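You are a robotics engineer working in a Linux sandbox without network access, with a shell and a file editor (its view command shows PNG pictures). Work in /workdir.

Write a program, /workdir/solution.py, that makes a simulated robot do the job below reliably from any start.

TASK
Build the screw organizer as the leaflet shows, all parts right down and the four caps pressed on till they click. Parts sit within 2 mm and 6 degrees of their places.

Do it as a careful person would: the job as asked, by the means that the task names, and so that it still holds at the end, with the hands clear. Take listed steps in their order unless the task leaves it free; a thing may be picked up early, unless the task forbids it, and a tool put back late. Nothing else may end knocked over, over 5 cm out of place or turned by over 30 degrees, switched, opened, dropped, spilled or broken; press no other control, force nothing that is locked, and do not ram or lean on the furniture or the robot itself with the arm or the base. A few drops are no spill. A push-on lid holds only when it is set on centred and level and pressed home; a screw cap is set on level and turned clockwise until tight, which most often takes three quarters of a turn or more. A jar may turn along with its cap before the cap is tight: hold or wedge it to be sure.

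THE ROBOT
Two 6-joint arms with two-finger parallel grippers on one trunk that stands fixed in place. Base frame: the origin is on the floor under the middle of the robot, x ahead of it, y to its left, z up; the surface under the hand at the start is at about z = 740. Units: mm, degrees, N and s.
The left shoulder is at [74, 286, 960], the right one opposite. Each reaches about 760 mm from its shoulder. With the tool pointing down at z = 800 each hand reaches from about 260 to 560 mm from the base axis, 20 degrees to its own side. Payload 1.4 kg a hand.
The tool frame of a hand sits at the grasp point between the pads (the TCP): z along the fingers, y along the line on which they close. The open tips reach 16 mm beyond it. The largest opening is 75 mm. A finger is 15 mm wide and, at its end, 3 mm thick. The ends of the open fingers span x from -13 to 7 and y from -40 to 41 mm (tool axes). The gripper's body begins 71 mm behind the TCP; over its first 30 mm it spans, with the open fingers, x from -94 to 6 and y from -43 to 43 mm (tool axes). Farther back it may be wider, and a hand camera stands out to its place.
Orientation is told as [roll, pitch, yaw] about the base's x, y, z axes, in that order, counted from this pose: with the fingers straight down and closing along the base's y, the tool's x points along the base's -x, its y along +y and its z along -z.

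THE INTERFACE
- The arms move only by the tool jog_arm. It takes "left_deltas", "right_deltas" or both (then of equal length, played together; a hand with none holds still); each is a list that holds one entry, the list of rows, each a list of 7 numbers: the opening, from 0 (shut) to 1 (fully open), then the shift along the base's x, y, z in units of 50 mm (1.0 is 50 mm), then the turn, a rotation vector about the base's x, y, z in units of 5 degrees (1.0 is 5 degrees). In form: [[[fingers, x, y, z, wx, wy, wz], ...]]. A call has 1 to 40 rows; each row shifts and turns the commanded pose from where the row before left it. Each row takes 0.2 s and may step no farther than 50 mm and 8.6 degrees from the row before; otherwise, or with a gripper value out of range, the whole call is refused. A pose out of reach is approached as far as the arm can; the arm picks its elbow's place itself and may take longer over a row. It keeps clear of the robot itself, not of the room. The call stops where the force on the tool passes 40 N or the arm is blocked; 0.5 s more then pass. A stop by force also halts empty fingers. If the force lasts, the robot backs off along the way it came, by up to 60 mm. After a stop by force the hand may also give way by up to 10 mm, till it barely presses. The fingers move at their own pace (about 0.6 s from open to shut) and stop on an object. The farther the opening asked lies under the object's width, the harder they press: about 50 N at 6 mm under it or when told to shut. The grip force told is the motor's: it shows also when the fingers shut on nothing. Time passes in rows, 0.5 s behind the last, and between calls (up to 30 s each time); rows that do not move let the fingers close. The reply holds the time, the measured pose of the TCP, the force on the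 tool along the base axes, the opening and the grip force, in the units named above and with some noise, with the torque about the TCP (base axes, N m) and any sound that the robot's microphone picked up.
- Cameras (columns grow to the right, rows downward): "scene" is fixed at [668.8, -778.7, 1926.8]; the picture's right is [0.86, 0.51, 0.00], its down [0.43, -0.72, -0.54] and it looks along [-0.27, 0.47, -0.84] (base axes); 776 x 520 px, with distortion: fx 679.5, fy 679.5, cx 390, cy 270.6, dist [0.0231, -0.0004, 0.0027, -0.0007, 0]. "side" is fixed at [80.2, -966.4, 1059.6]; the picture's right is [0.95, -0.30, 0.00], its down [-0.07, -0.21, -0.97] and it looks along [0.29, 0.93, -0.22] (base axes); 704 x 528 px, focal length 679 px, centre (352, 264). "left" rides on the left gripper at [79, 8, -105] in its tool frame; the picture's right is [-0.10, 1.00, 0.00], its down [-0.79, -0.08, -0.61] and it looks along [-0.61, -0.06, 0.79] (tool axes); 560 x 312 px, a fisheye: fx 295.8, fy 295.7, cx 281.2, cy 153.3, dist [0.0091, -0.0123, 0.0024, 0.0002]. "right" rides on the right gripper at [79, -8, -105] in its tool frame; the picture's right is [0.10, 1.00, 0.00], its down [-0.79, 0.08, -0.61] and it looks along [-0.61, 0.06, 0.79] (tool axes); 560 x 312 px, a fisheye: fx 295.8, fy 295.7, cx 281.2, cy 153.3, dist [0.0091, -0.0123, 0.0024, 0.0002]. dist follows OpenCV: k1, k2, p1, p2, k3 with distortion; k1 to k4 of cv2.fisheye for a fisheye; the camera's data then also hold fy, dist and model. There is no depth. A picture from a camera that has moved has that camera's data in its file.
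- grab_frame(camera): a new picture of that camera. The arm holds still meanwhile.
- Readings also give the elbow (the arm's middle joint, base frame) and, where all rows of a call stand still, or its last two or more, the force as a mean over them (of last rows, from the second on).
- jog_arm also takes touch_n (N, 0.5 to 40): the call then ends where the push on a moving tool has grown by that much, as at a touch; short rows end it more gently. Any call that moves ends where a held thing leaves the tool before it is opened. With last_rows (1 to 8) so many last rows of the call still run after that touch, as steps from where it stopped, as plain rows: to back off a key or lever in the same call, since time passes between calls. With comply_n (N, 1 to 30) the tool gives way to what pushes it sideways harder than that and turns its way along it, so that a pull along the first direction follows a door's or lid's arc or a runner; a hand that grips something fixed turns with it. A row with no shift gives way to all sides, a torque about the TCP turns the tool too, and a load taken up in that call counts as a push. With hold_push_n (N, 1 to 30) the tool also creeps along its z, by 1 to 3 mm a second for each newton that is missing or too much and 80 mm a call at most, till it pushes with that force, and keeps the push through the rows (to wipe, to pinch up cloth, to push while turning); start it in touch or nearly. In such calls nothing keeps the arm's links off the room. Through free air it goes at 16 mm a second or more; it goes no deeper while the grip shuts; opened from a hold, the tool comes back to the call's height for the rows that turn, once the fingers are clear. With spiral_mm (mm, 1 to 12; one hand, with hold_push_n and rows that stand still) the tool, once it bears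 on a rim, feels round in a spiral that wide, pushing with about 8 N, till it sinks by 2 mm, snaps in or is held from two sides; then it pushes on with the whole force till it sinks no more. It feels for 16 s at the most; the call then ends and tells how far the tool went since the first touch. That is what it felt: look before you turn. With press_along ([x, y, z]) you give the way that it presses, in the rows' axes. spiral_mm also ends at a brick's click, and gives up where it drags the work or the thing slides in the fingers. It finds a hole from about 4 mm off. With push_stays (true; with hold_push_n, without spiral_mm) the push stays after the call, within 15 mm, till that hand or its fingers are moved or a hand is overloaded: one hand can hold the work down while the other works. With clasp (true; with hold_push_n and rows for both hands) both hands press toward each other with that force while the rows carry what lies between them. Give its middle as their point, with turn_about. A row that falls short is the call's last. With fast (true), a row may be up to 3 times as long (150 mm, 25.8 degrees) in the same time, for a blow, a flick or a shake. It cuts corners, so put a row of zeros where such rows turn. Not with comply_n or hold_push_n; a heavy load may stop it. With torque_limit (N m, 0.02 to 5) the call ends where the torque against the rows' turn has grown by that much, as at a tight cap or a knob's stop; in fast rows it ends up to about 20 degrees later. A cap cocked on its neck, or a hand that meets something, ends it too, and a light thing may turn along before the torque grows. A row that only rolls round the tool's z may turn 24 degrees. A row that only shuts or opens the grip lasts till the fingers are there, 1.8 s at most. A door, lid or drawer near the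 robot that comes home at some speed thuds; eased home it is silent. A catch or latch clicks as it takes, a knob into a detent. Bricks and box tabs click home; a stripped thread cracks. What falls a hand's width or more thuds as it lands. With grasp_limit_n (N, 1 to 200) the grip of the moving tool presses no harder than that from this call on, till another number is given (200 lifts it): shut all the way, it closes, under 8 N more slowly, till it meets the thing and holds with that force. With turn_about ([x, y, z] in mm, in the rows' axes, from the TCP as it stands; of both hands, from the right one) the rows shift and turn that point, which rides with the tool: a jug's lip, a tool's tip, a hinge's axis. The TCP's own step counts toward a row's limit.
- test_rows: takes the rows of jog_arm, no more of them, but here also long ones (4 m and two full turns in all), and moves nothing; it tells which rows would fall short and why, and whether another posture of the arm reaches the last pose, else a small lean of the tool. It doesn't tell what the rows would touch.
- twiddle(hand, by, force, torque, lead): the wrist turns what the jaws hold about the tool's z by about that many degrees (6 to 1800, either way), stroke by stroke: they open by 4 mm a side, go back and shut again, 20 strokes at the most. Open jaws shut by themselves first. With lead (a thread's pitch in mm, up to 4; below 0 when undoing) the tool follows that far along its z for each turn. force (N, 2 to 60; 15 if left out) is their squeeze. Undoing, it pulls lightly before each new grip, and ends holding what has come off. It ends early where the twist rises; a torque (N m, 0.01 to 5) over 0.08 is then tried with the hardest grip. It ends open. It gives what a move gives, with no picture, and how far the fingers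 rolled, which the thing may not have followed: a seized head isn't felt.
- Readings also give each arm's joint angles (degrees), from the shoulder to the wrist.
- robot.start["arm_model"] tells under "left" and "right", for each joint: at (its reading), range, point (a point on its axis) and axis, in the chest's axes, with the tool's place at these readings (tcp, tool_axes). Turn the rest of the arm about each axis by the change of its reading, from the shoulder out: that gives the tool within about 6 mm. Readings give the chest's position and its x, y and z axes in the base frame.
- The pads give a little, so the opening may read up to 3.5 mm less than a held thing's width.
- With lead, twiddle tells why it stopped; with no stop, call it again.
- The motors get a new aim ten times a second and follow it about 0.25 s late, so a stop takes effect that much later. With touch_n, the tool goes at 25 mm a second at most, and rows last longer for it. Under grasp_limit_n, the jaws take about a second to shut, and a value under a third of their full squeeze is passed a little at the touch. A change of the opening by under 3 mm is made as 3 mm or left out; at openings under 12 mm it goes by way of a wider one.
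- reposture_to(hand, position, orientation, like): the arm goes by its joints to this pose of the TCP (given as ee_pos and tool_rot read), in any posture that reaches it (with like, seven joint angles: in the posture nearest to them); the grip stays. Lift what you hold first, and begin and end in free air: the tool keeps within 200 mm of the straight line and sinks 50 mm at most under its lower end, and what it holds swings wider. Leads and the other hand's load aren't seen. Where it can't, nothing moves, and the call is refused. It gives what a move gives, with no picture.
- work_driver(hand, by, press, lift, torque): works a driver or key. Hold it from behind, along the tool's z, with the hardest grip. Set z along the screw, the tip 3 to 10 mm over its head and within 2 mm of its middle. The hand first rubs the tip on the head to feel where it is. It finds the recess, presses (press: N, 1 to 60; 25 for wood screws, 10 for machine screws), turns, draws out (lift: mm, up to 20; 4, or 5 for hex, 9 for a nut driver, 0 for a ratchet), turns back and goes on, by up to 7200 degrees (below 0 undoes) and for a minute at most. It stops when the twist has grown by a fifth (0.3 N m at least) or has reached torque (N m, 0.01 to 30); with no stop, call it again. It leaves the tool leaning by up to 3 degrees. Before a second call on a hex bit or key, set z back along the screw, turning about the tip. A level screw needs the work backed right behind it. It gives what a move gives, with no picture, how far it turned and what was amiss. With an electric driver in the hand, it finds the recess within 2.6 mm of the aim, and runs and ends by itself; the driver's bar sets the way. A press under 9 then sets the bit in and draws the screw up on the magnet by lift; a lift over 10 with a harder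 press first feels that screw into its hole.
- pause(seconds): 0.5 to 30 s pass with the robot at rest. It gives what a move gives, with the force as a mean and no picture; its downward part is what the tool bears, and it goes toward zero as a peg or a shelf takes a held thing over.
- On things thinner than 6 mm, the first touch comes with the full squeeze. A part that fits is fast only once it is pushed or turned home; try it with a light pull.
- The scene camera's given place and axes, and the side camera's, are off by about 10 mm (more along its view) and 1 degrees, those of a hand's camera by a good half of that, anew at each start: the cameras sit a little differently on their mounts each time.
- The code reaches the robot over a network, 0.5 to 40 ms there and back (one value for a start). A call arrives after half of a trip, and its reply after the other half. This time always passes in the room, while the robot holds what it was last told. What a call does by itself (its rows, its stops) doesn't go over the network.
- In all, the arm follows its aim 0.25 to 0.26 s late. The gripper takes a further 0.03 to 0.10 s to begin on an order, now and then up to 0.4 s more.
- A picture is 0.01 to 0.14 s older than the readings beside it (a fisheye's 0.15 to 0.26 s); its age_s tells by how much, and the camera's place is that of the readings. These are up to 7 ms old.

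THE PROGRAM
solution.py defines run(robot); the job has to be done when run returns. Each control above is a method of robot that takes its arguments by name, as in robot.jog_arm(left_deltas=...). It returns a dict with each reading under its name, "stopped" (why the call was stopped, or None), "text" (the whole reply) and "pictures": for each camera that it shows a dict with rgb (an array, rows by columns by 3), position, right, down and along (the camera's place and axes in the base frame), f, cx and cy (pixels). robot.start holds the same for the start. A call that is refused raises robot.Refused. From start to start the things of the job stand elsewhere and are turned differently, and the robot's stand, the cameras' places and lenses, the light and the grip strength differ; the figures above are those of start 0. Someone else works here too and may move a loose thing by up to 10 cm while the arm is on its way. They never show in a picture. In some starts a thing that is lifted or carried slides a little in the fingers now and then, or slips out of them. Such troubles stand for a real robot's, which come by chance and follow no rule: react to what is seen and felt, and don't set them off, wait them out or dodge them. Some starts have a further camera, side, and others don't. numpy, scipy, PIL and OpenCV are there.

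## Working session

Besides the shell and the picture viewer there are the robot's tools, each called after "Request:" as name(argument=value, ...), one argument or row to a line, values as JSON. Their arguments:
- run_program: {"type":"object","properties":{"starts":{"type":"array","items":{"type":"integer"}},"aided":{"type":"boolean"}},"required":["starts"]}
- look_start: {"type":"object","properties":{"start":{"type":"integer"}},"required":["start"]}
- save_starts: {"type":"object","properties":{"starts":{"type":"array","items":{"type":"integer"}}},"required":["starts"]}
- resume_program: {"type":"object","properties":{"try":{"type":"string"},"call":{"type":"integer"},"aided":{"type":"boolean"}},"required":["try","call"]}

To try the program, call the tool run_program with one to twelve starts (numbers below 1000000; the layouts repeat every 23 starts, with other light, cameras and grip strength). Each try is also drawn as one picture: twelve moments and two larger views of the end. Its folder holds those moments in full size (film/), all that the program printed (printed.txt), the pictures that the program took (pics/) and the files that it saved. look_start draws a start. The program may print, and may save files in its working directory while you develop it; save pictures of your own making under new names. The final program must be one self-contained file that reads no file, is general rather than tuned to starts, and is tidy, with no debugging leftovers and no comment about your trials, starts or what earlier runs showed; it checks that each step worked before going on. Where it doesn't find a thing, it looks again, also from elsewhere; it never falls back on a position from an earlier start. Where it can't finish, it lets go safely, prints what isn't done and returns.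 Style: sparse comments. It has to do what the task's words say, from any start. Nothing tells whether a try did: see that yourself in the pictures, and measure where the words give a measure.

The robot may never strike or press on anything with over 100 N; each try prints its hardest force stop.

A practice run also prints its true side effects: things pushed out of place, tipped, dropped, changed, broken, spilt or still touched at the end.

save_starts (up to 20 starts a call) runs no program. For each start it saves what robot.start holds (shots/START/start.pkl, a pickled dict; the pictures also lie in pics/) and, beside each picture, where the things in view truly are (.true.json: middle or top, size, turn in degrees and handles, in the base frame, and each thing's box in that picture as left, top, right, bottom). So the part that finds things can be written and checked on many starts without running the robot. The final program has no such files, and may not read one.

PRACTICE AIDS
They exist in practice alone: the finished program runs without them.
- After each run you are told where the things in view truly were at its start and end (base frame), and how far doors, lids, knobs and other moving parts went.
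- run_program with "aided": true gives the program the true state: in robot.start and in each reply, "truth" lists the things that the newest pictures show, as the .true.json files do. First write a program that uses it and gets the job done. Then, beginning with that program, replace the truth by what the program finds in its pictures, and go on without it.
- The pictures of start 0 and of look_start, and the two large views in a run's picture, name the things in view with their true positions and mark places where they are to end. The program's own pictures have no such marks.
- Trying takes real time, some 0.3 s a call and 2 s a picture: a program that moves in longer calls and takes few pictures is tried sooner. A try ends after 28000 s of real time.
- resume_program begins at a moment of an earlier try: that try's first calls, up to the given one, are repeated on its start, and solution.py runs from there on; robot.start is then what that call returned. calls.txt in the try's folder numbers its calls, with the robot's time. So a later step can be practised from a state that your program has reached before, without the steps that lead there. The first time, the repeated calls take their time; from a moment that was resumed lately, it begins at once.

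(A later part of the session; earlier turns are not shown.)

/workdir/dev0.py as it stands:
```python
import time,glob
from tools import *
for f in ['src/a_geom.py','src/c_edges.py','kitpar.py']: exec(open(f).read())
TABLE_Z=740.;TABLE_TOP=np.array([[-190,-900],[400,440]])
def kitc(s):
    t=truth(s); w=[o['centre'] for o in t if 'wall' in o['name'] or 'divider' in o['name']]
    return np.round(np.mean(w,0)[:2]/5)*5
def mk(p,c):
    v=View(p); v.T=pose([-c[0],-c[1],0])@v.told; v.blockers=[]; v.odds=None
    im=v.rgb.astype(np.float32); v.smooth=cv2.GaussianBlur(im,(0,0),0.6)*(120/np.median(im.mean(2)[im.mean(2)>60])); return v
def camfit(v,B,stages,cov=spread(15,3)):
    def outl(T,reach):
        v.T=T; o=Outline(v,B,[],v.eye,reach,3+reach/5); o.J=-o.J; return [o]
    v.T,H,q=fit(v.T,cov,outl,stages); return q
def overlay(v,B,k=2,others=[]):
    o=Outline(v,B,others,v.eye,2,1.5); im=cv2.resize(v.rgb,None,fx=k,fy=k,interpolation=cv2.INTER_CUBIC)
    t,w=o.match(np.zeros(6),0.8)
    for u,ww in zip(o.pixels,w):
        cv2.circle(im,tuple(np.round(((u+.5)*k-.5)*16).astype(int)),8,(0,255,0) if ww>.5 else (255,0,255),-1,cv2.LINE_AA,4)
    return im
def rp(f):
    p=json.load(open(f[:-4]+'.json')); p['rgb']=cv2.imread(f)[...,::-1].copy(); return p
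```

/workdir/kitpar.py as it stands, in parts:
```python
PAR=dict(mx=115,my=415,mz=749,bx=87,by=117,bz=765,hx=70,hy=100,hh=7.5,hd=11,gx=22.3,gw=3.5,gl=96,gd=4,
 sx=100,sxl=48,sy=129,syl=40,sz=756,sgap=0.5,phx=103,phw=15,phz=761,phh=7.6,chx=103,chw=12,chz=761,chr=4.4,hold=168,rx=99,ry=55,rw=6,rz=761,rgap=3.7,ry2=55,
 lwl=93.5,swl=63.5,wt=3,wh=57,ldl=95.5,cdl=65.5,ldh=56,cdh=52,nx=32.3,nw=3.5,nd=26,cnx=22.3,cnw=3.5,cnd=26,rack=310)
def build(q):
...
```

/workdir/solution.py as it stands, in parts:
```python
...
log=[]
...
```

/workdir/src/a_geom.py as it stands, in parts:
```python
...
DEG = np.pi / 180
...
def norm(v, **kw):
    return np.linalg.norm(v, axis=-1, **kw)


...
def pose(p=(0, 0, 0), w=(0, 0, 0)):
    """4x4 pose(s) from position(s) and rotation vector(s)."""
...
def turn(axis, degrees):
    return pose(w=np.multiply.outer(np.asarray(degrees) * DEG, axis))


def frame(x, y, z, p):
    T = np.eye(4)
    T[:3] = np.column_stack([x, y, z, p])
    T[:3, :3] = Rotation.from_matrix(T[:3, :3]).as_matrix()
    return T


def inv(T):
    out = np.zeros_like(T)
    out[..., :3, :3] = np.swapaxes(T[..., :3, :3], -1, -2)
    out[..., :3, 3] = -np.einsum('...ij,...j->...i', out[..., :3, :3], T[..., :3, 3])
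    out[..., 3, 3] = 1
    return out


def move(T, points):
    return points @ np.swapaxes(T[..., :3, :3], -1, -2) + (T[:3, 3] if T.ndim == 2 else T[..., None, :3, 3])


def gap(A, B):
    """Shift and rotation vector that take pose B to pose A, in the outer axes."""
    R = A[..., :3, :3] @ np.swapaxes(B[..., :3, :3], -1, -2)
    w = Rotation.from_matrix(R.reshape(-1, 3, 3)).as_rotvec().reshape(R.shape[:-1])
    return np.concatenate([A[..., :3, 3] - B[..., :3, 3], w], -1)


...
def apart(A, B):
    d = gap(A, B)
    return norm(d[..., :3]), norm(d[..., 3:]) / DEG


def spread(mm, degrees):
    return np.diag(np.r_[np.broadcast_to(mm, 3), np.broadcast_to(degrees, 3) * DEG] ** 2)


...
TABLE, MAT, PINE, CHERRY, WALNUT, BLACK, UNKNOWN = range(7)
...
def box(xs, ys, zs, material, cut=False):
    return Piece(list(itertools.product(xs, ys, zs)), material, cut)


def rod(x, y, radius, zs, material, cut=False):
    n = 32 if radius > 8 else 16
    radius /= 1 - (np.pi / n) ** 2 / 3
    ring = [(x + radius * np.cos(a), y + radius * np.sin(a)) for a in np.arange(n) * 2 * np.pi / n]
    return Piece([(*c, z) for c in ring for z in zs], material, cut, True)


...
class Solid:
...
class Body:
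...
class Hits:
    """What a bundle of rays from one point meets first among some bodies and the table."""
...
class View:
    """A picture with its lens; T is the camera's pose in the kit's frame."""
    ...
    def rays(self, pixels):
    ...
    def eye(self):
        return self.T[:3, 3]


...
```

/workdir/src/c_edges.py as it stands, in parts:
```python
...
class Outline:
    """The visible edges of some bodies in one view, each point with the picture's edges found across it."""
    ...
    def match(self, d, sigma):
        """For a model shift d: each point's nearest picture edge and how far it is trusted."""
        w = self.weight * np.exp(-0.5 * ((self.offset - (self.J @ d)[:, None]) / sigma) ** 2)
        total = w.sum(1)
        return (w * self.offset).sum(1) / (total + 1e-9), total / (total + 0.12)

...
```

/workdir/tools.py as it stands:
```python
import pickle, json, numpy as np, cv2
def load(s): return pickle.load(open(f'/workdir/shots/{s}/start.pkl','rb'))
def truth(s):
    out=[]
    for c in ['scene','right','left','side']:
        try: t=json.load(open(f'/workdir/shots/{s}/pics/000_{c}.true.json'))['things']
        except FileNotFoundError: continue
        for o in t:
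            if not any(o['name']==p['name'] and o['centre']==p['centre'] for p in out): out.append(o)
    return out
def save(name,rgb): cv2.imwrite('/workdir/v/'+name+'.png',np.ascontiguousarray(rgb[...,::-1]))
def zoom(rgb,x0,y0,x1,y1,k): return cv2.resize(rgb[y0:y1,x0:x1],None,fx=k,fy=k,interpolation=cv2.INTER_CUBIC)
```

```bash
cd /workdir; export OMP_NUM_THREADS=1 OPENBLAS_NUM_THREADS=1; cat > t3.py <<'E'
exec(open('dev0.py').read())
res=[r for r in pickle.load(open('fits.pkl','rb')) if r[5]>0.38 and r[1][-4:] in('left','ight','side')]
res=[r for r in res if r[0]==100 or r[0]<26]
def lines(B):
    return np.vstack([p.corners[np.array(L)] for p,L in zip([p for b in B for p in b.solid.adds+b.solid.cuts],LINES)])
fixed=['mz','wt','lwl','swl','wh','ldl','cdl','ldh','cdh','rack','hold']
names=[k for k in PAR if k not in fixed]
V=[]
for r in res:
    v=mk(r[2],r[3]); v.T=r[4]; V.append(v)
for it in range(6):
    B=build(PAR); LINES=[p.lines for b in B for p in b.solid.adds+b.solid.cuts]; L=lines(B)
    dL=np.array([(lines(build({**PAR,k:PAR[k]+.01}))-L)/.01 for k in names])
    n=len(names)+1; H=np.eye(n)*0.05; g=np.zeros(n); qs=[]; rs=[]
    for v in V:
        qs.append(camfit(v,B,[3 if it<3 else 2],spread(50,10)))
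        o=Outline(v,B,[],v.eye,[6,5,4,3,2,2][it],3); t,w=o.match(np.zeros(6),[2.5,2,1.5,1,.7,.6][it])
        if v.fisheye: w=w*(o.pixels[:,1]<170)
        a,b=L[:,0],L[:,1]; f=np.clip((((o.points[:,None]-a)*(b-a)).sum(-1))/((b-a)**2).sum(-1),0,1)
        j=norm(o.points[:,None]-(a+f[...,None]*(b-a))).argmin(1); f=f[np.arange(len(j)),j]
        dP=dL[:,j,0]*(1-f)[:,None]+dL[:,j,1]*f[:,None]
        A=np.einsum('knc,nc->nk',dP,o.J[:,:3]); A=np.c_[A,np.sign(o.contrast.sum(1))*o.sure]; C=o.J
        Hcc=C.T@(C*w[:,None])+1e-6*np.eye(6); Hac=A.T@(C*w[:,None]); K=Hac@np.linalg.inv(Hcc)
        H+=A.T@(A*w[:,None])-K@Hac.T; g+=A.T@(w*t)-K@(C.T@(w*t)); rs.append(np.sqrt((w*t*t).sum()/w.sum()))
    d=np.linalg.solve(H,g)
    for k,x in zip(names,d): PAR[k]+=x*(1.5 if it<3 else 1)
    print(it,np.mean(qs),np.mean(rs),'bias',d[-1])
sd=np.sqrt(np.diag(np.linalg.inv(H)))*.4
print({k:(round(float(PAR[k]),2),round(float(s),2)) for k,s in zip(names,sd)})
pickle.dump((PAR,[(r[0],r[1],v.T) for r,v in zip(res,V)]),open('par.pkl','wb'))
E
time python3 t3.py
```

```text
0 0.5186435903618591 1.4294777862297732 bias -0.02972398888292554
1 0.5562579586523551 1.082342163606692 bias -0.059289236290604806
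2 0.5841430058271356 0.7816595679603069 bias -0.10487163046890059
3 0.5873594953951183 0.5658600674074429 bias -0.1127518364385331
4 0.5894858086696414 0.4471708502143926 bias -0.10022468857142251
5 0.5891112821247572 0.40247984681983057 bias -0.09458274253985212
{'mx': (114.58, 0.01), 'my': (415.0, 0.02), 'bx': (87.74, 0.01), 'by': (117.72, 0.01), 'bz': (766.73, 0.01), 'hx': (69.93, 0.02), 'hy': (99.93, 0.02), 'hh': (7.46, 0.01), 'hd': (20.75, 1.79), 'gx': (22.52, 0.01), 'gw': (3.82, 0.01), 'gl': (96.49, 0.03), 'gd': (20.79, 1.79), 'sx': (100.05, 0.01), 'sxl': (49.24, 0.03), 'sy': (130.15, 0.02), 'syl': (39.35, 0.03), 'sz': (756.22, 0.02), 'sgap': (1.97, 0.02), 'phx': (103.66, 0.02), 'phw': (17.75, 0.01), 'phz': (761.72, 0.01), 'phh': (8.1, 0.01), 'chx': (103.72, 0.03), 'chw': (15.0, 0.01), 'chz': (758.93, 0.02), 'chr': (4.48, 0.02), 'rx': (99.79, 0.02), 'ry': (53.97, 0.01), 'rw': (6.71, 0.01), 'rz': (762.69, 0.01), 'rgap': (4.4, 0.01), 'ry2': (45.02, 0.01), 'nx': (33.19, 0.02), 'nw': (3.85, 0.02), 'nd': (26.45, 0.05), 'cnx': (22.5, 0.03), 'cnw': (3.97, 0.03), 'cnd': (27.29, 0.06)}
real	1m10.387s
user	1m5.307s
sys	0m5.042s
```

```bash
cd /workdir; export OMP_NUM_THREADS=1 OPENBLAS_NUM_THREADS=1; cat >> kitpar.py <<'E'
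PAR.update(mx=114.7,my=415,bx=87.8,by=117.8,bz=766.8,hh=7.45,hd=13,gx=22.5,gw=3.8,gl=96.5,gd=4,sx=100,sxl=49.2,sy=130,syl=39.3,sz=756.2,sgap=2.1,phx=103.7,phw=17.8,phz=761.8,phh=8.1,chx=103.7,chw=15,chz=759,chr=4.5,rx=99.8,ry=54,rw=6.8,rz=762.8,rgap=4.2,ry2=45,nx=33.2,nw=3.85,nd=26.5,cnx=22.5,cnw=3.9,cnd=27)
E
cat > t4.py <<'E'
exec(open('dev0.py').read())
res=[r for r in pickle.load(open('fits.pkl','rb')) if r[5]>0.43 and r[0]<100]
B=build(PAR)
POST=Solid(box((-12,12),(-12,12),(-23,35),WALNUT)); CAP=Solid(rod(0,0,15,(-3,10),WALNUT))
allr={}; pan=[]
for r in res:
    v=mk(r[2],r[3]); v.T=r[4]; BB=list(B)
    for o in truth(r[0]):
        if o['tilt']==0 and 'post' in o['name']: BB.append(Body(CAP if 'cap' in o['name'] else POST,pose(np.array(o['centre'])-[*r[3],0],[0,0,o['yaw']*DEG])))
    st=2
    g=np.stack(np.meshgrid(np.arange(0,v.size[0],st),np.arange(0,v.size[1] if not v.fisheye else 112,st)),-1).astype(float)
    h=Hits(BB,v.eye,v.rays(g.reshape(-1,2)))
    lab=np.where(h.recess,200,h.material*2+(h.normal[:,2]<.5)).reshape(g.shape[:2]).astype(np.uint8)
    spot=v.eye+v.rays(g.reshape(-1,2))*h.depth[:,None]; lab[((h.material==TABLE)&((abs(spot[:,0])>160)|(abs(spot[:,1])>400))).reshape(lab.shape)]=200
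    ok=cv2.erode(lab,np.ones((3,3)))==cv2.dilate(lab,np.ones((3,3)))
    L=np.log(v.smooth[:g.shape[0]*st:st,:g.shape[1]*st:st]+4); F=np.stack([L[...,0]-L[...,1],L[...,1]-L[...,2],L[...,1]],-1)
    m=ok&(lab==PINE*2)
    if m.sum()<100: continue
    ref=np.median(F[m],0); allr.setdefault('ref_'+r[1],[]).append(np.r_[ref,0,0,0]); 
    for k in [0,2,4,5,6,7,8,9]:
        m=ok&(lab==k)
        if m.sum()>12:
            x=F[m]-ref; allr.setdefault(k,[]).append(np.r_[np.median(x,0),(np.percentile(x,84,0)-np.percentile(x,16,0))/2])
    if r[0] in (0,2,5,8,9,13) and r[1]!='side':
        x=(F-ref).reshape(-1,3); im=np.zeros((260,260,3),np.uint8)
        cols={0:(255,255,255),2:(0,255,0),4:(255,255,0),5:(160,160,0),6:(255,120,0),7:(255,60,0),8:(255,0,255),9:(120,80,255)}
        for k,c in cols.items():
            p=x[(ok&(lab==k)).ravel()][:1500]; p=p[(p[:,2]>-1.8)]
            im[np.clip((130-p[:,1]*220).astype(int),0,259),np.clip((80+p[:,0]*220).astype(int),0,259)]=c
        cv2.putText(im,f'{r[0]}{r[1]}',(5,15),0,.5,(255,255,255)); pan.append(im)
for k,a in allr.items():
    a=np.array(a); print(k,len(a),'med',np.median(a[:,:3],0).round(2),'sd betw',((np.percentile(a[:,:3],90,0)-np.percentile(a[:,:3],10,0))/2.5).round(3),'within',np.median(a[:,3:],0).round(3), (a[:,:3].min(0).round(2),a[:,:3].max(0).round(2)) if 'ref' in str(k) else '')
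pan=(pan+pan)[:18]
save('a',np.vstack([np.hstack(pan[i:i+6]) for i in (0,6,12)]))
E
time python3 t4.py
```

```text
ref_scene 40 med [0.13 0.24 5.04] sd betw [0.037 0.071 0.139] within [0. 0. 0.] (array([0.04, 0.01, 4.45], dtype=float32), array([0.31, 0.38, 5.31], dtype=float32))
0 116 med [-0.07 -0.18 -0.05] sd betw [0.007 0.016 0.084] within [0.009 0.01  0.131] 
2 116 med [-0.16 -0.13 -0.63] sd betw [0.012 0.02  0.165] within [0.017 0.015 0.214] 
4 116 med [0. 0. 0.] sd betw [0. 0. 0.] within [0.016 0.028 0.064] 
5 111 med [ 0.01  0.02 -0.33] sd betw [0.04  0.068 0.262] within [0.023 0.037 0.204] 
7 94 med [ 0.33  0.26 -0.81] sd betw [0.053 0.049 0.3  ] within [0.022 0.032 0.132] 
8 107 med [ 0.2   0.01 -0.77] sd betw [0.013 0.022 0.097] within [0.029 0.035 0.2  ] 
9 102 med [ 0.23  0.06 -1.17] sd betw [0.024 0.035 0.188] within [0.046 0.055 0.288] 
ref_side 40 med [0.14 0.26 4.93] sd betw [0.034 0.033 0.077] within [0. 0. 0.] (array([0.06, 0.19, 4.79], dtype=float32), array([0.21, 0.36, 5.16], dtype=float32))
ref_left 17 med [0.16 0.28 4.99] sd betw [0.041 0.048 0.041] within [0. 0. 0.] (array([0.08, 0.2 , 4.91], dtype=float32), array([0.23, 0.36, 5.15], dtype=float32))
ref_right 19 med [0.13 0.26 4.93] sd betw [0.025 0.047 0.078] within [0. 0. 0.] (array([0.09, 0.18, 4.81], dtype=float32), array([0.2 , 0.38, 5.36], dtype=float32))
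6 15 med [ 0.29  0.18 -0.4 ] sd betw [0.018 0.022 0.075] within [0.022 0.019 0.066] 
real	0m5.737s
user	0m5.510s
sys	0m0.196s
```

View /workdir/v/a.png

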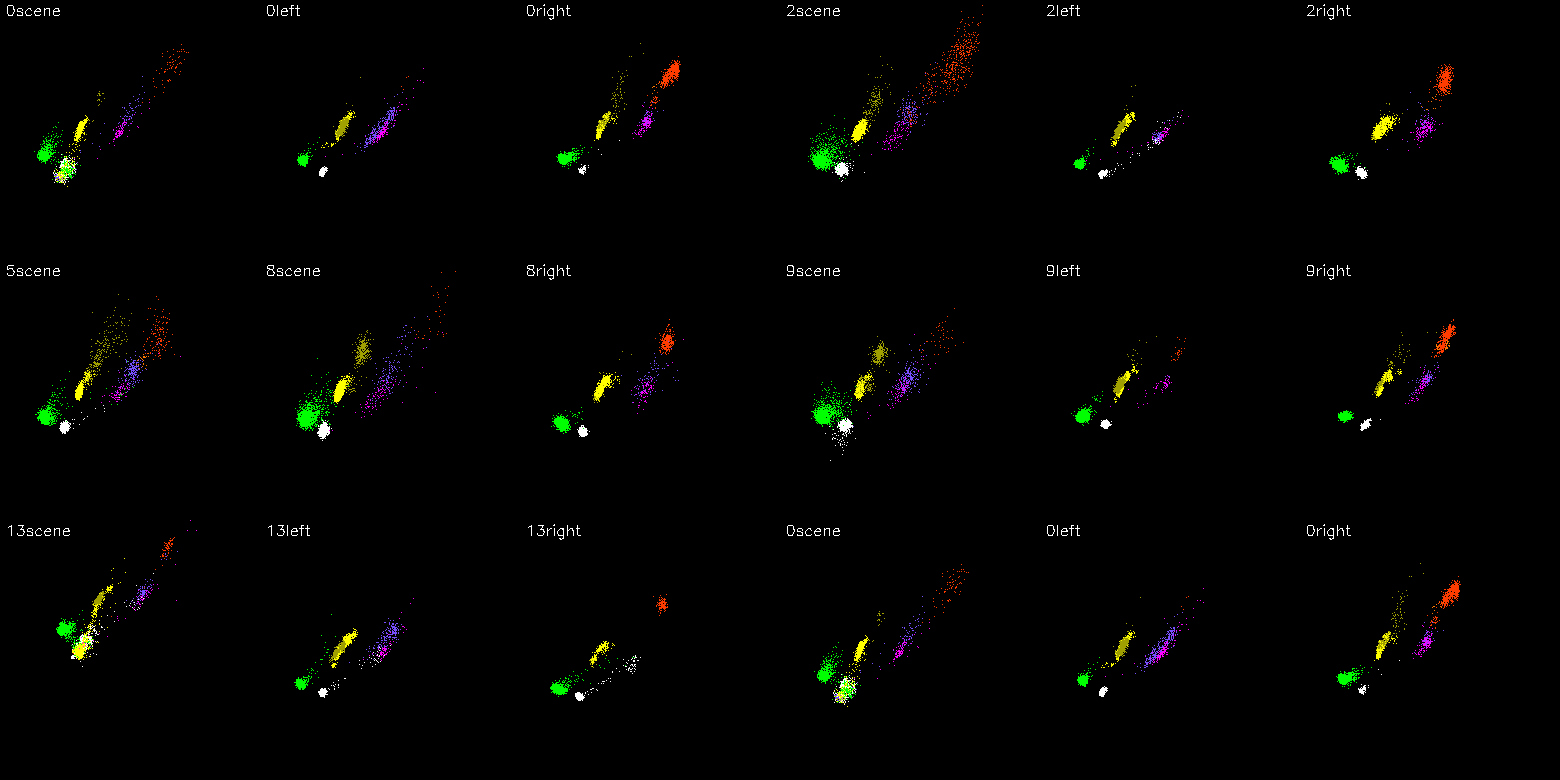

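```bash
cd /workdir; python3 -c "
from tools import *
r=lambda n: cv2.imread('runs/004_start0/pics/'+n+'.png')[...,::-1]
g=lambda c:(255*np.clip(c/255.*1.3,0,1)**0.55).astype(np.uint8)
def grid(im,x0,y0,k):
    im=im.copy()
    for x in range((x0//20+1)*20,x0+im.shape[1]//k,20):
        cv2.putText(im,str(x),(int((x-x0+.5)*k)-12,12),0,.4,(255,0,0))
        for y in range((y0//20+1)*20,y0+im.shape[0]//k,20):
            cv2.circle(im,(int((x-x0+.5)*k),int((y-y0+.5)*k)),1,(255,0,0),-1); cv2.putText(im,str(y),(0,int((y-y0+.5)*k)+4),0,.4,(255,0,0))
    return im
a=grid(g(zoom(r('003_left'),100,105,530,312,4)),100,105,4); b=grid(g(zoom(r('031_left'),100,105,530,312,4)),100,105,4)
save('a',np.vstack([a,b]))
save('b',np.hstack([g(zoom(load(0)['pictures']['side']['rgb'],170,0,490,230,3)),g(zoom(load(5)['pictures']['scene']['rgb'],0,220,320,450,3))]))
"
```

```text
(no output)
```

View /workdir/v/a.png

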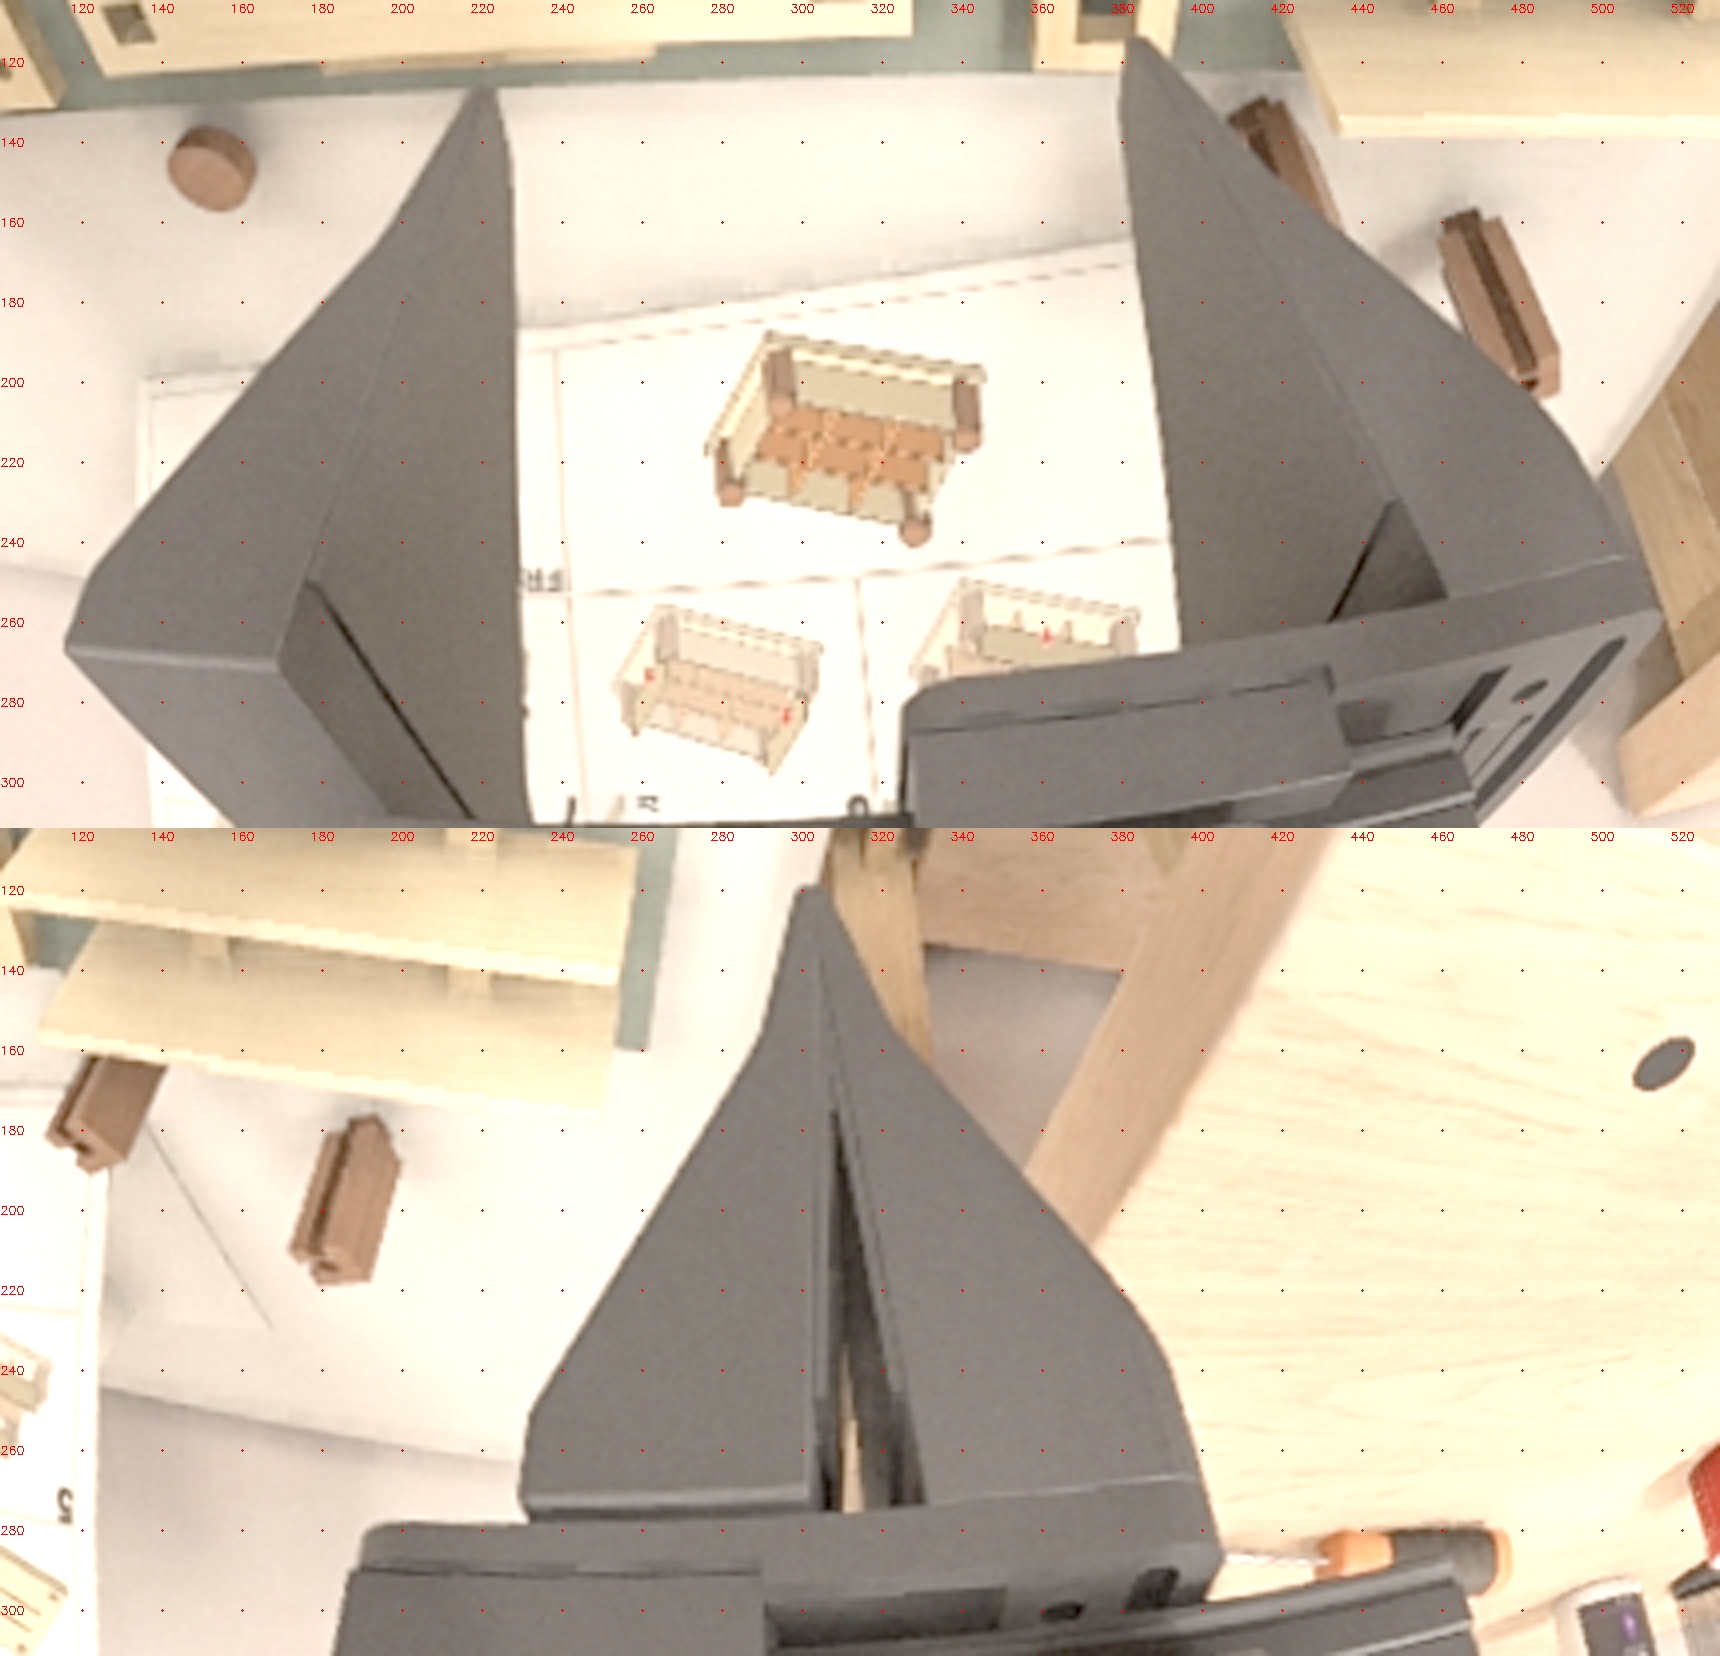

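View /workdir/v/b.png

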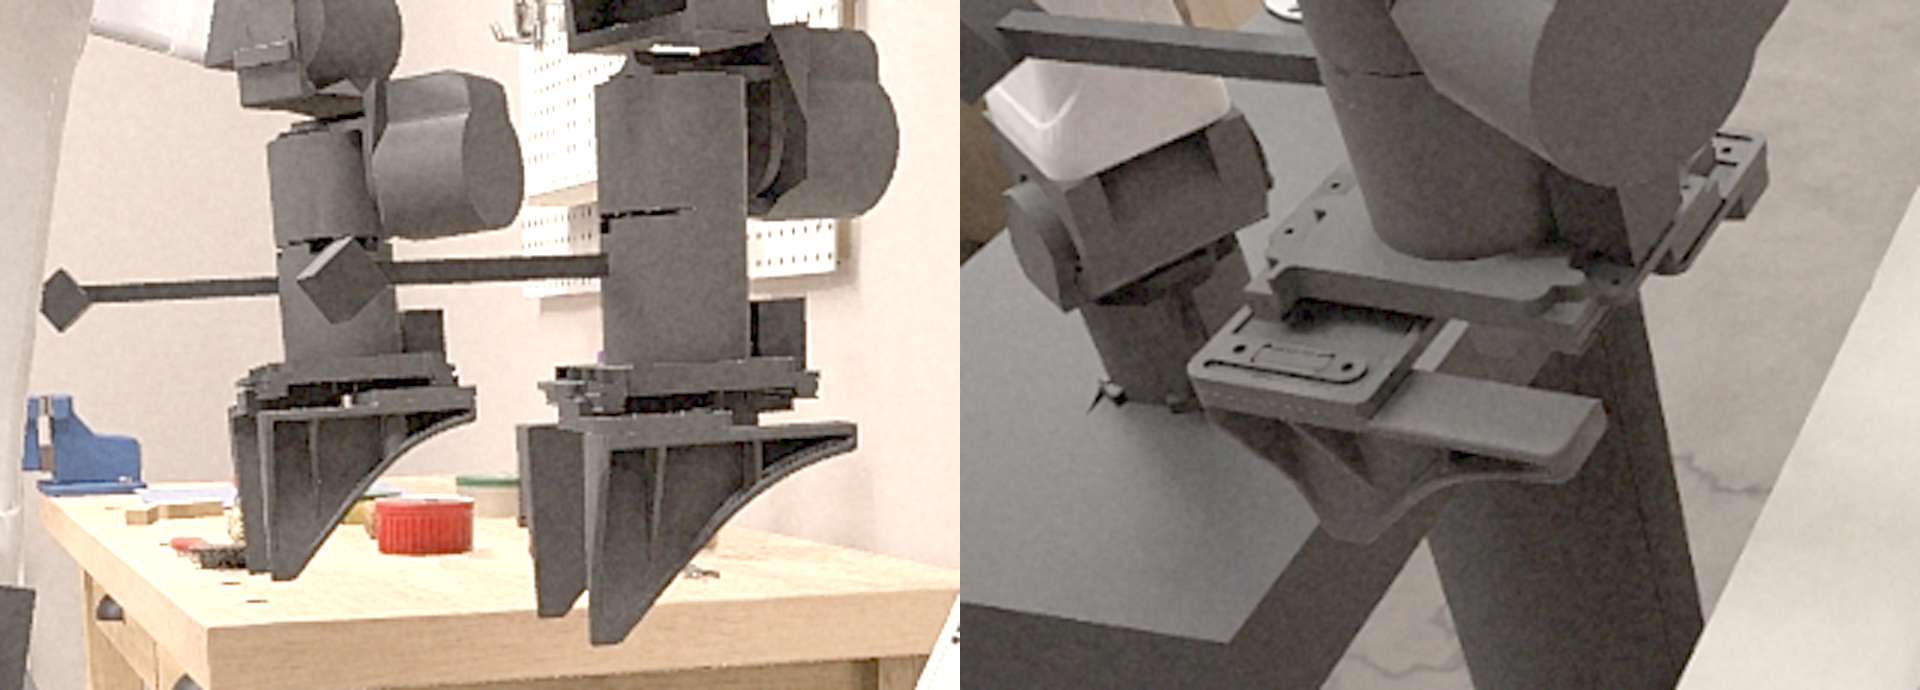

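```bash
cd /workdir; export OMP_NUM_THREADS=1 OPENBLAS_NUM_THREADS=1; cat > t5.py <<'E'
exec(open('dev0.py').read())
d=load(0)
def tool(d,h): 
    T=np.eye(4); T[:3,:3]=Rotation.from_euler('xyz',d[h+'_tool_rot'],degrees=True).as_matrix()@np.diag([-1.,1,-1]); T[:3,3]=d[h+'_ee_pos']; return T
for h in('left','right'):
    M=np.mean([inv(tool(load(s),h))@View(load(s)['pictures'][h]).told for s in range(20)],0); print(h,M.round(4), np.std([inv(tool(load(s),h))@View(load(s)['pictures'][h]).told for s in range(20)],0).max(0))
v=View(d['pictures']['left']); v.T=inv(tool(d,'left'))@v.told
for sg,prs in ((-1,[((220.5,126),(301,119)),((194,166),(289,162)),((121,251),(232,250)),((116,267),(230,274)),((168,270),(300,273)),((176,250),(303,250))]),(1,[((383,114),(305,119)),((420,153),(324,157)),((490,214),(389,232)),((507,244),(399,266)),((515,258),(405,288)),((326,280),(190,280)),((461,254),(330,273)),((448,230),(325,247))])):
    for a,b in prs:
        ra,rb=v.rays(np.array([a,b],float)); t=np.linalg.lstsq(np.c_[ra,-rb],np.array([0,sg*37.5,0]),rcond=None)[0]
        print(sg,(v.eye+rb*t[1]).round(1),(ra*t[0]-rb*t[1]-[0,sg*37.5,0]).round(1))
res=pickle.load(open('fits.pkl','rb')); F={(r[0],r[1]):r for r in res}
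vs=View(d['pictures']['side']); vs.T=F[0,'side'][4]
Tt=F[0,'right'][4]@inv(inv(tool(d,'right'))@View(d['pictures']['right']).told); vs.T=inv(Tt)@vs.T
z=lambda x,y:np.array([170+(x+.5)/3-.5,(y+.5)/3-.5])
def onp(px,y):
    r=vs.rays(z(*px)); return (vs.eye+r*(y-vs.eye[1])/r[1]).round(0)
for n,px,y in [('tip',(592,645),-39),('tip',(622,642),-39),('mid',(720,520),-48),('m2',(790,470),-55),('end',(857,447),-58),('end',(857,424),-58),('top',(585,425),-58),('plate',(540,385),-20),('plate',(818,375),-40),('cyl',(610,360),0),('cyl',(748,360),0),('cyl',(597,90),0),('blk',(805,300),0),('mot',(897,130),0),('mot',(860,215),0),('mot',(860,30),0),('cam',(298,278),-8),('cam',(388,275),-8),('cam',(345,236),-8),('cam',(340,322),-8),('rod',(500,265),-4)]: print(n,onp(px,y))
E
python3 t5.py
```

```text
left [[-9.720000e-02 -7.871000e-01 -6.091000e-01  7.891280e+01]
 [ 9.953000e-01 -7.670000e-02 -5.970000e-02  7.867100e+00]
 [ 3.000000e-04 -6.120000e-01  7.909000e-01 -1.045253e+02]
 [ 0.000000e+00  0.000000e+00  0.000000e+00  1.000000e+00]] [0.00103903 0.00108893 0.00098513 0.74169245]
right [[ 9.780000e-02 -7.869000e-01 -6.092000e-01  7.919920e+01]
 [ 9.952000e-01  7.740000e-02  5.970000e-02 -7.818300e+00]
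 [ 2.000000e-04 -6.122000e-01  7.907000e-01 -1.039311e+02]
 [ 0.000000e+00  0.000000e+00  0.000000e+00  1.000000e+00]] [0.00119971 0.00087593 0.00114954 0.38786579]
-1 [10.3 10.5 11. ] [0.1 0.  0.1]
-1 [  9.6   4.3 -18.3] [0.9 0.  0.8]
-1 [ 11.6 -12.3 -57.9] [-0.6  0.  -0.9]
-1 [ 10.1 -12.5 -64.9] [0.2 0.  0.4]
-1 [ 10.2   6.4 -65.4] [0.5 0.  0.9]
-1 [ 10.6   7.5 -58.3] [0.5 0.  0.8]
1 [ 8.5 12.4 13.6] [-0.2 -0.  -0.1]
1 [ 12.5  17.3 -20.5] [-1.2 -0.1 -0.9]
1 [  8.3  33.6 -53.4] [ 0.2 -0.   0.3]
1 [  9.4  33.3 -66.1] [-0.2 -0.  -0.3]
1 [  9.2  33.4 -73. ] [ 0.4 -0.   0.8]
1 [  8.9 -24.4 -66.5] [-0.4 -0.  -0.8]
1 [ 11.7  14.1 -67. ] [-0.1 -0.  -0.2]
1 [ 10.8  13.6 -58. ] [ 0.1 -0.   0.2]
tip [  7. -39.  18.]
tip [ -5. -39.  18.]
mid [-42. -48. -25.]
m2 [-67. -55. -42.]
end [-93. -58. -49.]
end [-93. -58. -58.]
top [ 11. -58. -64.]
plate [ 17. -20. -78.]
plate [-85. -40. -76.]
cyl [-16.   0. -85.]
cyl [-73.   0. -82.]
cyl [ -16.    0. -184.]
blk [ -97.    0. -103.]
mot [-137.    0. -166.]
mot [-121.    0. -135.]
mot [-122.    0. -203.]
cam [ 103.   -8. -121.]
cam [  69.   -8. -120.]
cam [  84.   -8. -135.]
cam [  88.   -8. -104.]
rod [  26.   -4. -122.]
```

```bash
cd /workdir; cat > src/d_kin.py <<'E'


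# ---------------------------------------------------------------- arm kinematics

SHOULDER, UPPER, FORE, KINK, WRIST = 20.0, 264.0, 252.2, 13.76 * DEG, 74.0
TCP_IN_WRIST = np.array([44.0, 0, 166.2])
STRAIGHT_DOWN = np.diag([-1.0, 1, -1])


class Chain:
    """Six joints: swing, shoulder, elbow, wrist pitch, wrist lean and tool roll (radians, base frame)."""

    def __init__(self, model, chest, side):
        self.root = np.array([*np.add(model['point'][0], chest)[:2], model['point'][1][2] + chest[2]])
        self.sign, self.zero = np.array([side, 1, 1, 1, side, side]), np.array([0, 0, 0, 0, 90, 0])
        ends = (np.delete(np.array(model['range']), 2, 0).T - self.zero) * self.sign * DEG
        self.low, self.high = ends.min(0), ends.max(0)

    def links(self, q):
        """Shoulder, elbow and forearm end as points; the wrist's frame; the tool's frame."""
        q = np.asarray(q)
        out = np.stack([np.cos(q[..., 0]), np.sin(q[..., 0]), 0 * q[..., 0]], -1)

        def way(angle):
            return out * np.sin(angle)[..., None] + Z * np.cos(angle)[..., None]
        pitch = q[..., 1:4].sum(-1)
        shoulder = self.root + SHOULDER * out
        elbow = shoulder + UPPER * way(q[..., 1])
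        end = elbow + FORE * way(q[..., 1] + q[..., 2] - KINK)
        wrist = np.zeros(q.shape[:-1] + (4, 4))
        wrist[..., :3, :] = np.stack([way(pitch + np.pi / 2), np.cross(Z, out), way(pitch), end + WRIST * way(pitch)], -1)
        wrist[..., 3, 3] = 1
        tool = wrist @ turn(X, q[..., 4] / DEG) @ turn(Z, q[..., 5] / DEG) @ pose(TCP_IN_WRIST)
        return shoulder, elbow, end, wrist, tool

    def tool(self, q):
        return self.links(q)[4]

    def solve(self, T):
        """Joint angles for tool poses, and the room left to the nearest limit (radians; negative if out of reach)."""
        R = T[..., :3, :3]
        w = T[..., :3, 3] - R @ TCP_IN_WRIST - self.root
        swing = np.arctan2(w[..., 1], w[..., 0])
        c, s = np.cos(swing)[..., None], np.sin(swing)[..., None]
        out, across, up = c * R[..., 0, :] + s * R[..., 1, :], c * R[..., 1, :] - s * R[..., 0, :], R[..., 2, :]
        pitch = np.arctan2(out[..., 2], up[..., 2]) % (2 * np.pi)
        r, z = norm(w[..., :2]) - SHOULDER - WRIST * np.sin(pitch), w[..., 2] - WRIST * np.cos(pitch)
        cos = (r * r + z * z - UPPER ** 2 - FORE ** 2) / (2 * UPPER * FORE)
        bend = np.arccos(np.clip(cos, -1, 1))
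        shoulder = np.arctan2(r, z) - np.arctan2(FORE * np.sin(bend), UPPER + FORE * np.cos(bend))
        q = np.stack([swing, shoulder, bend + KINK, pitch - shoulder - bend - KINK,
                      -np.arcsin(np.clip(across[..., 2], -1, 1)), np.arctan2(across[..., 0], across[..., 1])], -1)
        room = np.minimum(q - self.low, self.high - q).min(-1)
        return q, np.minimum(room, np.where(cos < 1, (bend - 14 * DEG) / 2, -7 * DEG - (cos - 1)))


def read_pose(reply, hand):
    T = pose(reply[hand + '_ee_pos'])
    T[:3, :3] = Rotation.from_euler('xyz', reply[hand + '_tool_rot'], degrees=True).as_matrix() @ STRAIGHT_DOWN
    return T
E
cat > exp1.py <<'E'
import pickle
def run(robot):
    S=robot.start; log=[]; H=('left','right')
    ch={h:Chain(S['arm_model'][h],S['chest position'],-1 if h=='left' else 1) for h in H}
    cmd={h:read_pose(S,h) for h in H}; q={h:ch[h].solve(cmd[h])[0] for h in H}
    tr=np.array([o['centre'] for o in S['truth'] if 'wall' in o['name'] or 'divider' in o['name']]) if isinstance(S['truth'],list) else None
    kit=np.array([*(np.round(tr.mean(0)[:2]/5)*5),0])
    def go(goal,g,hold,nmin=1):
        n=nmin
        while True:
            P={h:ch[h].tool(q[h]+np.linspace(0,1,n+1)[:,None]*(goal[h]-q[h])) for h in H}
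            D={h:gap(P[h][1:],P[h][:-1]) for h in H}
            if all(norm(D[h][:,:3]).max()<42 and norm(D[h][:,3:]).max()<8.2*DEG for h in H): break
            n+=1
        rows={h+'_deltas':[[[g,*map(float,np.r_[d[:3]/50,d[3:]/DEG/5])] for d in D[h]]+[[g,0,0,0,0,0,0]]*hold] for h in H}
        r=robot.jog_arm(**rows); q.update(goal); log.append(('move',dict(q),{k:v for k,v in r.items() if k!='truth'}))
        if r['stopped'] or 'short' in r['text']: print(r['text'][:300])
    def look():
        for h in H:
            r=robot.grab_frame(camera=h); log.append(('pic',h,r['pictures'][h]))
    rng=np.random.default_rng(int(abs(S['left_ee_pos'][1])*10))
    for k in range(9):
        goal={}
        for h,s in zip(H,(1,-1)):
            while True:
                T=pose(kit+[rng.uniform(-130,110),s*rng.uniform(190,300),rng.uniform(880,930)])@turn(Y,rng.uniform(-30,3))@turn(X,rng.uniform(-25,25))@turn(Z,rng.uniform(-100,100))@pose(w=[0,np.pi,0])
                a,room=ch[h].solve(T)
                if room>6*DEG and s*(move(T,np.array([90,0,-120.]))[1]-kit[1])>120 and s*(move(T,np.array([-130,0,-160.]))[1]-kit[1])>110 and abs(a-q[h]).max()<150*DEG: break
            goal[h]=a
        g=[1,.6,.3,0][k%4]
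        go(goal,g,1)
        u=rng.choice([-1,1],6)*np.array([1.5,2,2.5,3,3,3])*DEG
        go({h:goal[h]-u for h in H},g,0,2)
        go({h:goal[h]+u for h in H},g,3,5); look()
        go({h:goal[h]-u for h in H},g,3,5)
        if k%2==0: look()
    pickle.dump((S,kit,log),open('log.pkl','wb'))
E
python3 -c "
exec(open('src/a_geom.py').read());exec(open('src/d_kin.py').read())
from tools import *
for s in (0,7,20):
  d=load(s)
  for h,sd in(('left',-1),('right',1)):
    c=Chain(d['arm_model'][h],d['chest position'],sd); T=read_pose(d,h); q,r=c.solve(T); print((q/DEG*c.sign+c.zero).round(2),d[h+'_joint angles'],r/DEG,apart(c.tool(q),T))
"; cat src/a_geom.py src/d_kin.py exp1.py > solution.py
```

```text
[45.48 18.91 85.32 75.91 90.71 44.68] [45.4, 18.9, 0.0, 85.4, 75.9, 90.7, 44.6] 12.090940788714713 (np.float64(1.1457157353758233e-13), np.float64(2.448614841717608e-14))
[16.62 14.15 91.94 73.88 89.18 16.23] [16.7, 14.1, 0.0, 92.0, 73.8, 89.2, 16.2] 14.123592873458065 (np.float64(6.355287432313019e-14), np.float64(6.4907994021509284e-15))
[-13.22   7.6  100.27  73.2   90.24 -12.52] [-13.3, 7.5, 0.0, 100.3, 73.2, 90.3, -12.6] 14.795157898136448 (np.float64(8.038873388460929e-14), np.float64(2.7021328670029497e-14))
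[-57.43  21.52  81.8   75.95  90.   -56.43] [-57.4, 21.5, 0.0, 81.9, 75.9, 90.0, -56.3] 12.049564231401963 (np.float64(1.6077746776921858e-13), np.float64(2.250486066271225e-14))
[-11.72   7.59  99.82  73.53  90.39 -11.12] [-11.7, 7.6, 0.0, 99.7, 73.6, 90.4, -11.0] 14.474828814259107 (np.float64(8.038873388460929e-14), np.float64(6.5690938907654385e-15))
[-55.59   1.11  97.73  81.15  90.14 -54.79] [-55.6, 1.1, 0.0, 97.7, 81.2, 90.1, -54.8] 6.854478876139781 (np.float64(2.5421149729252077e-13), np.float64(1.1401542338081664e-14))
```

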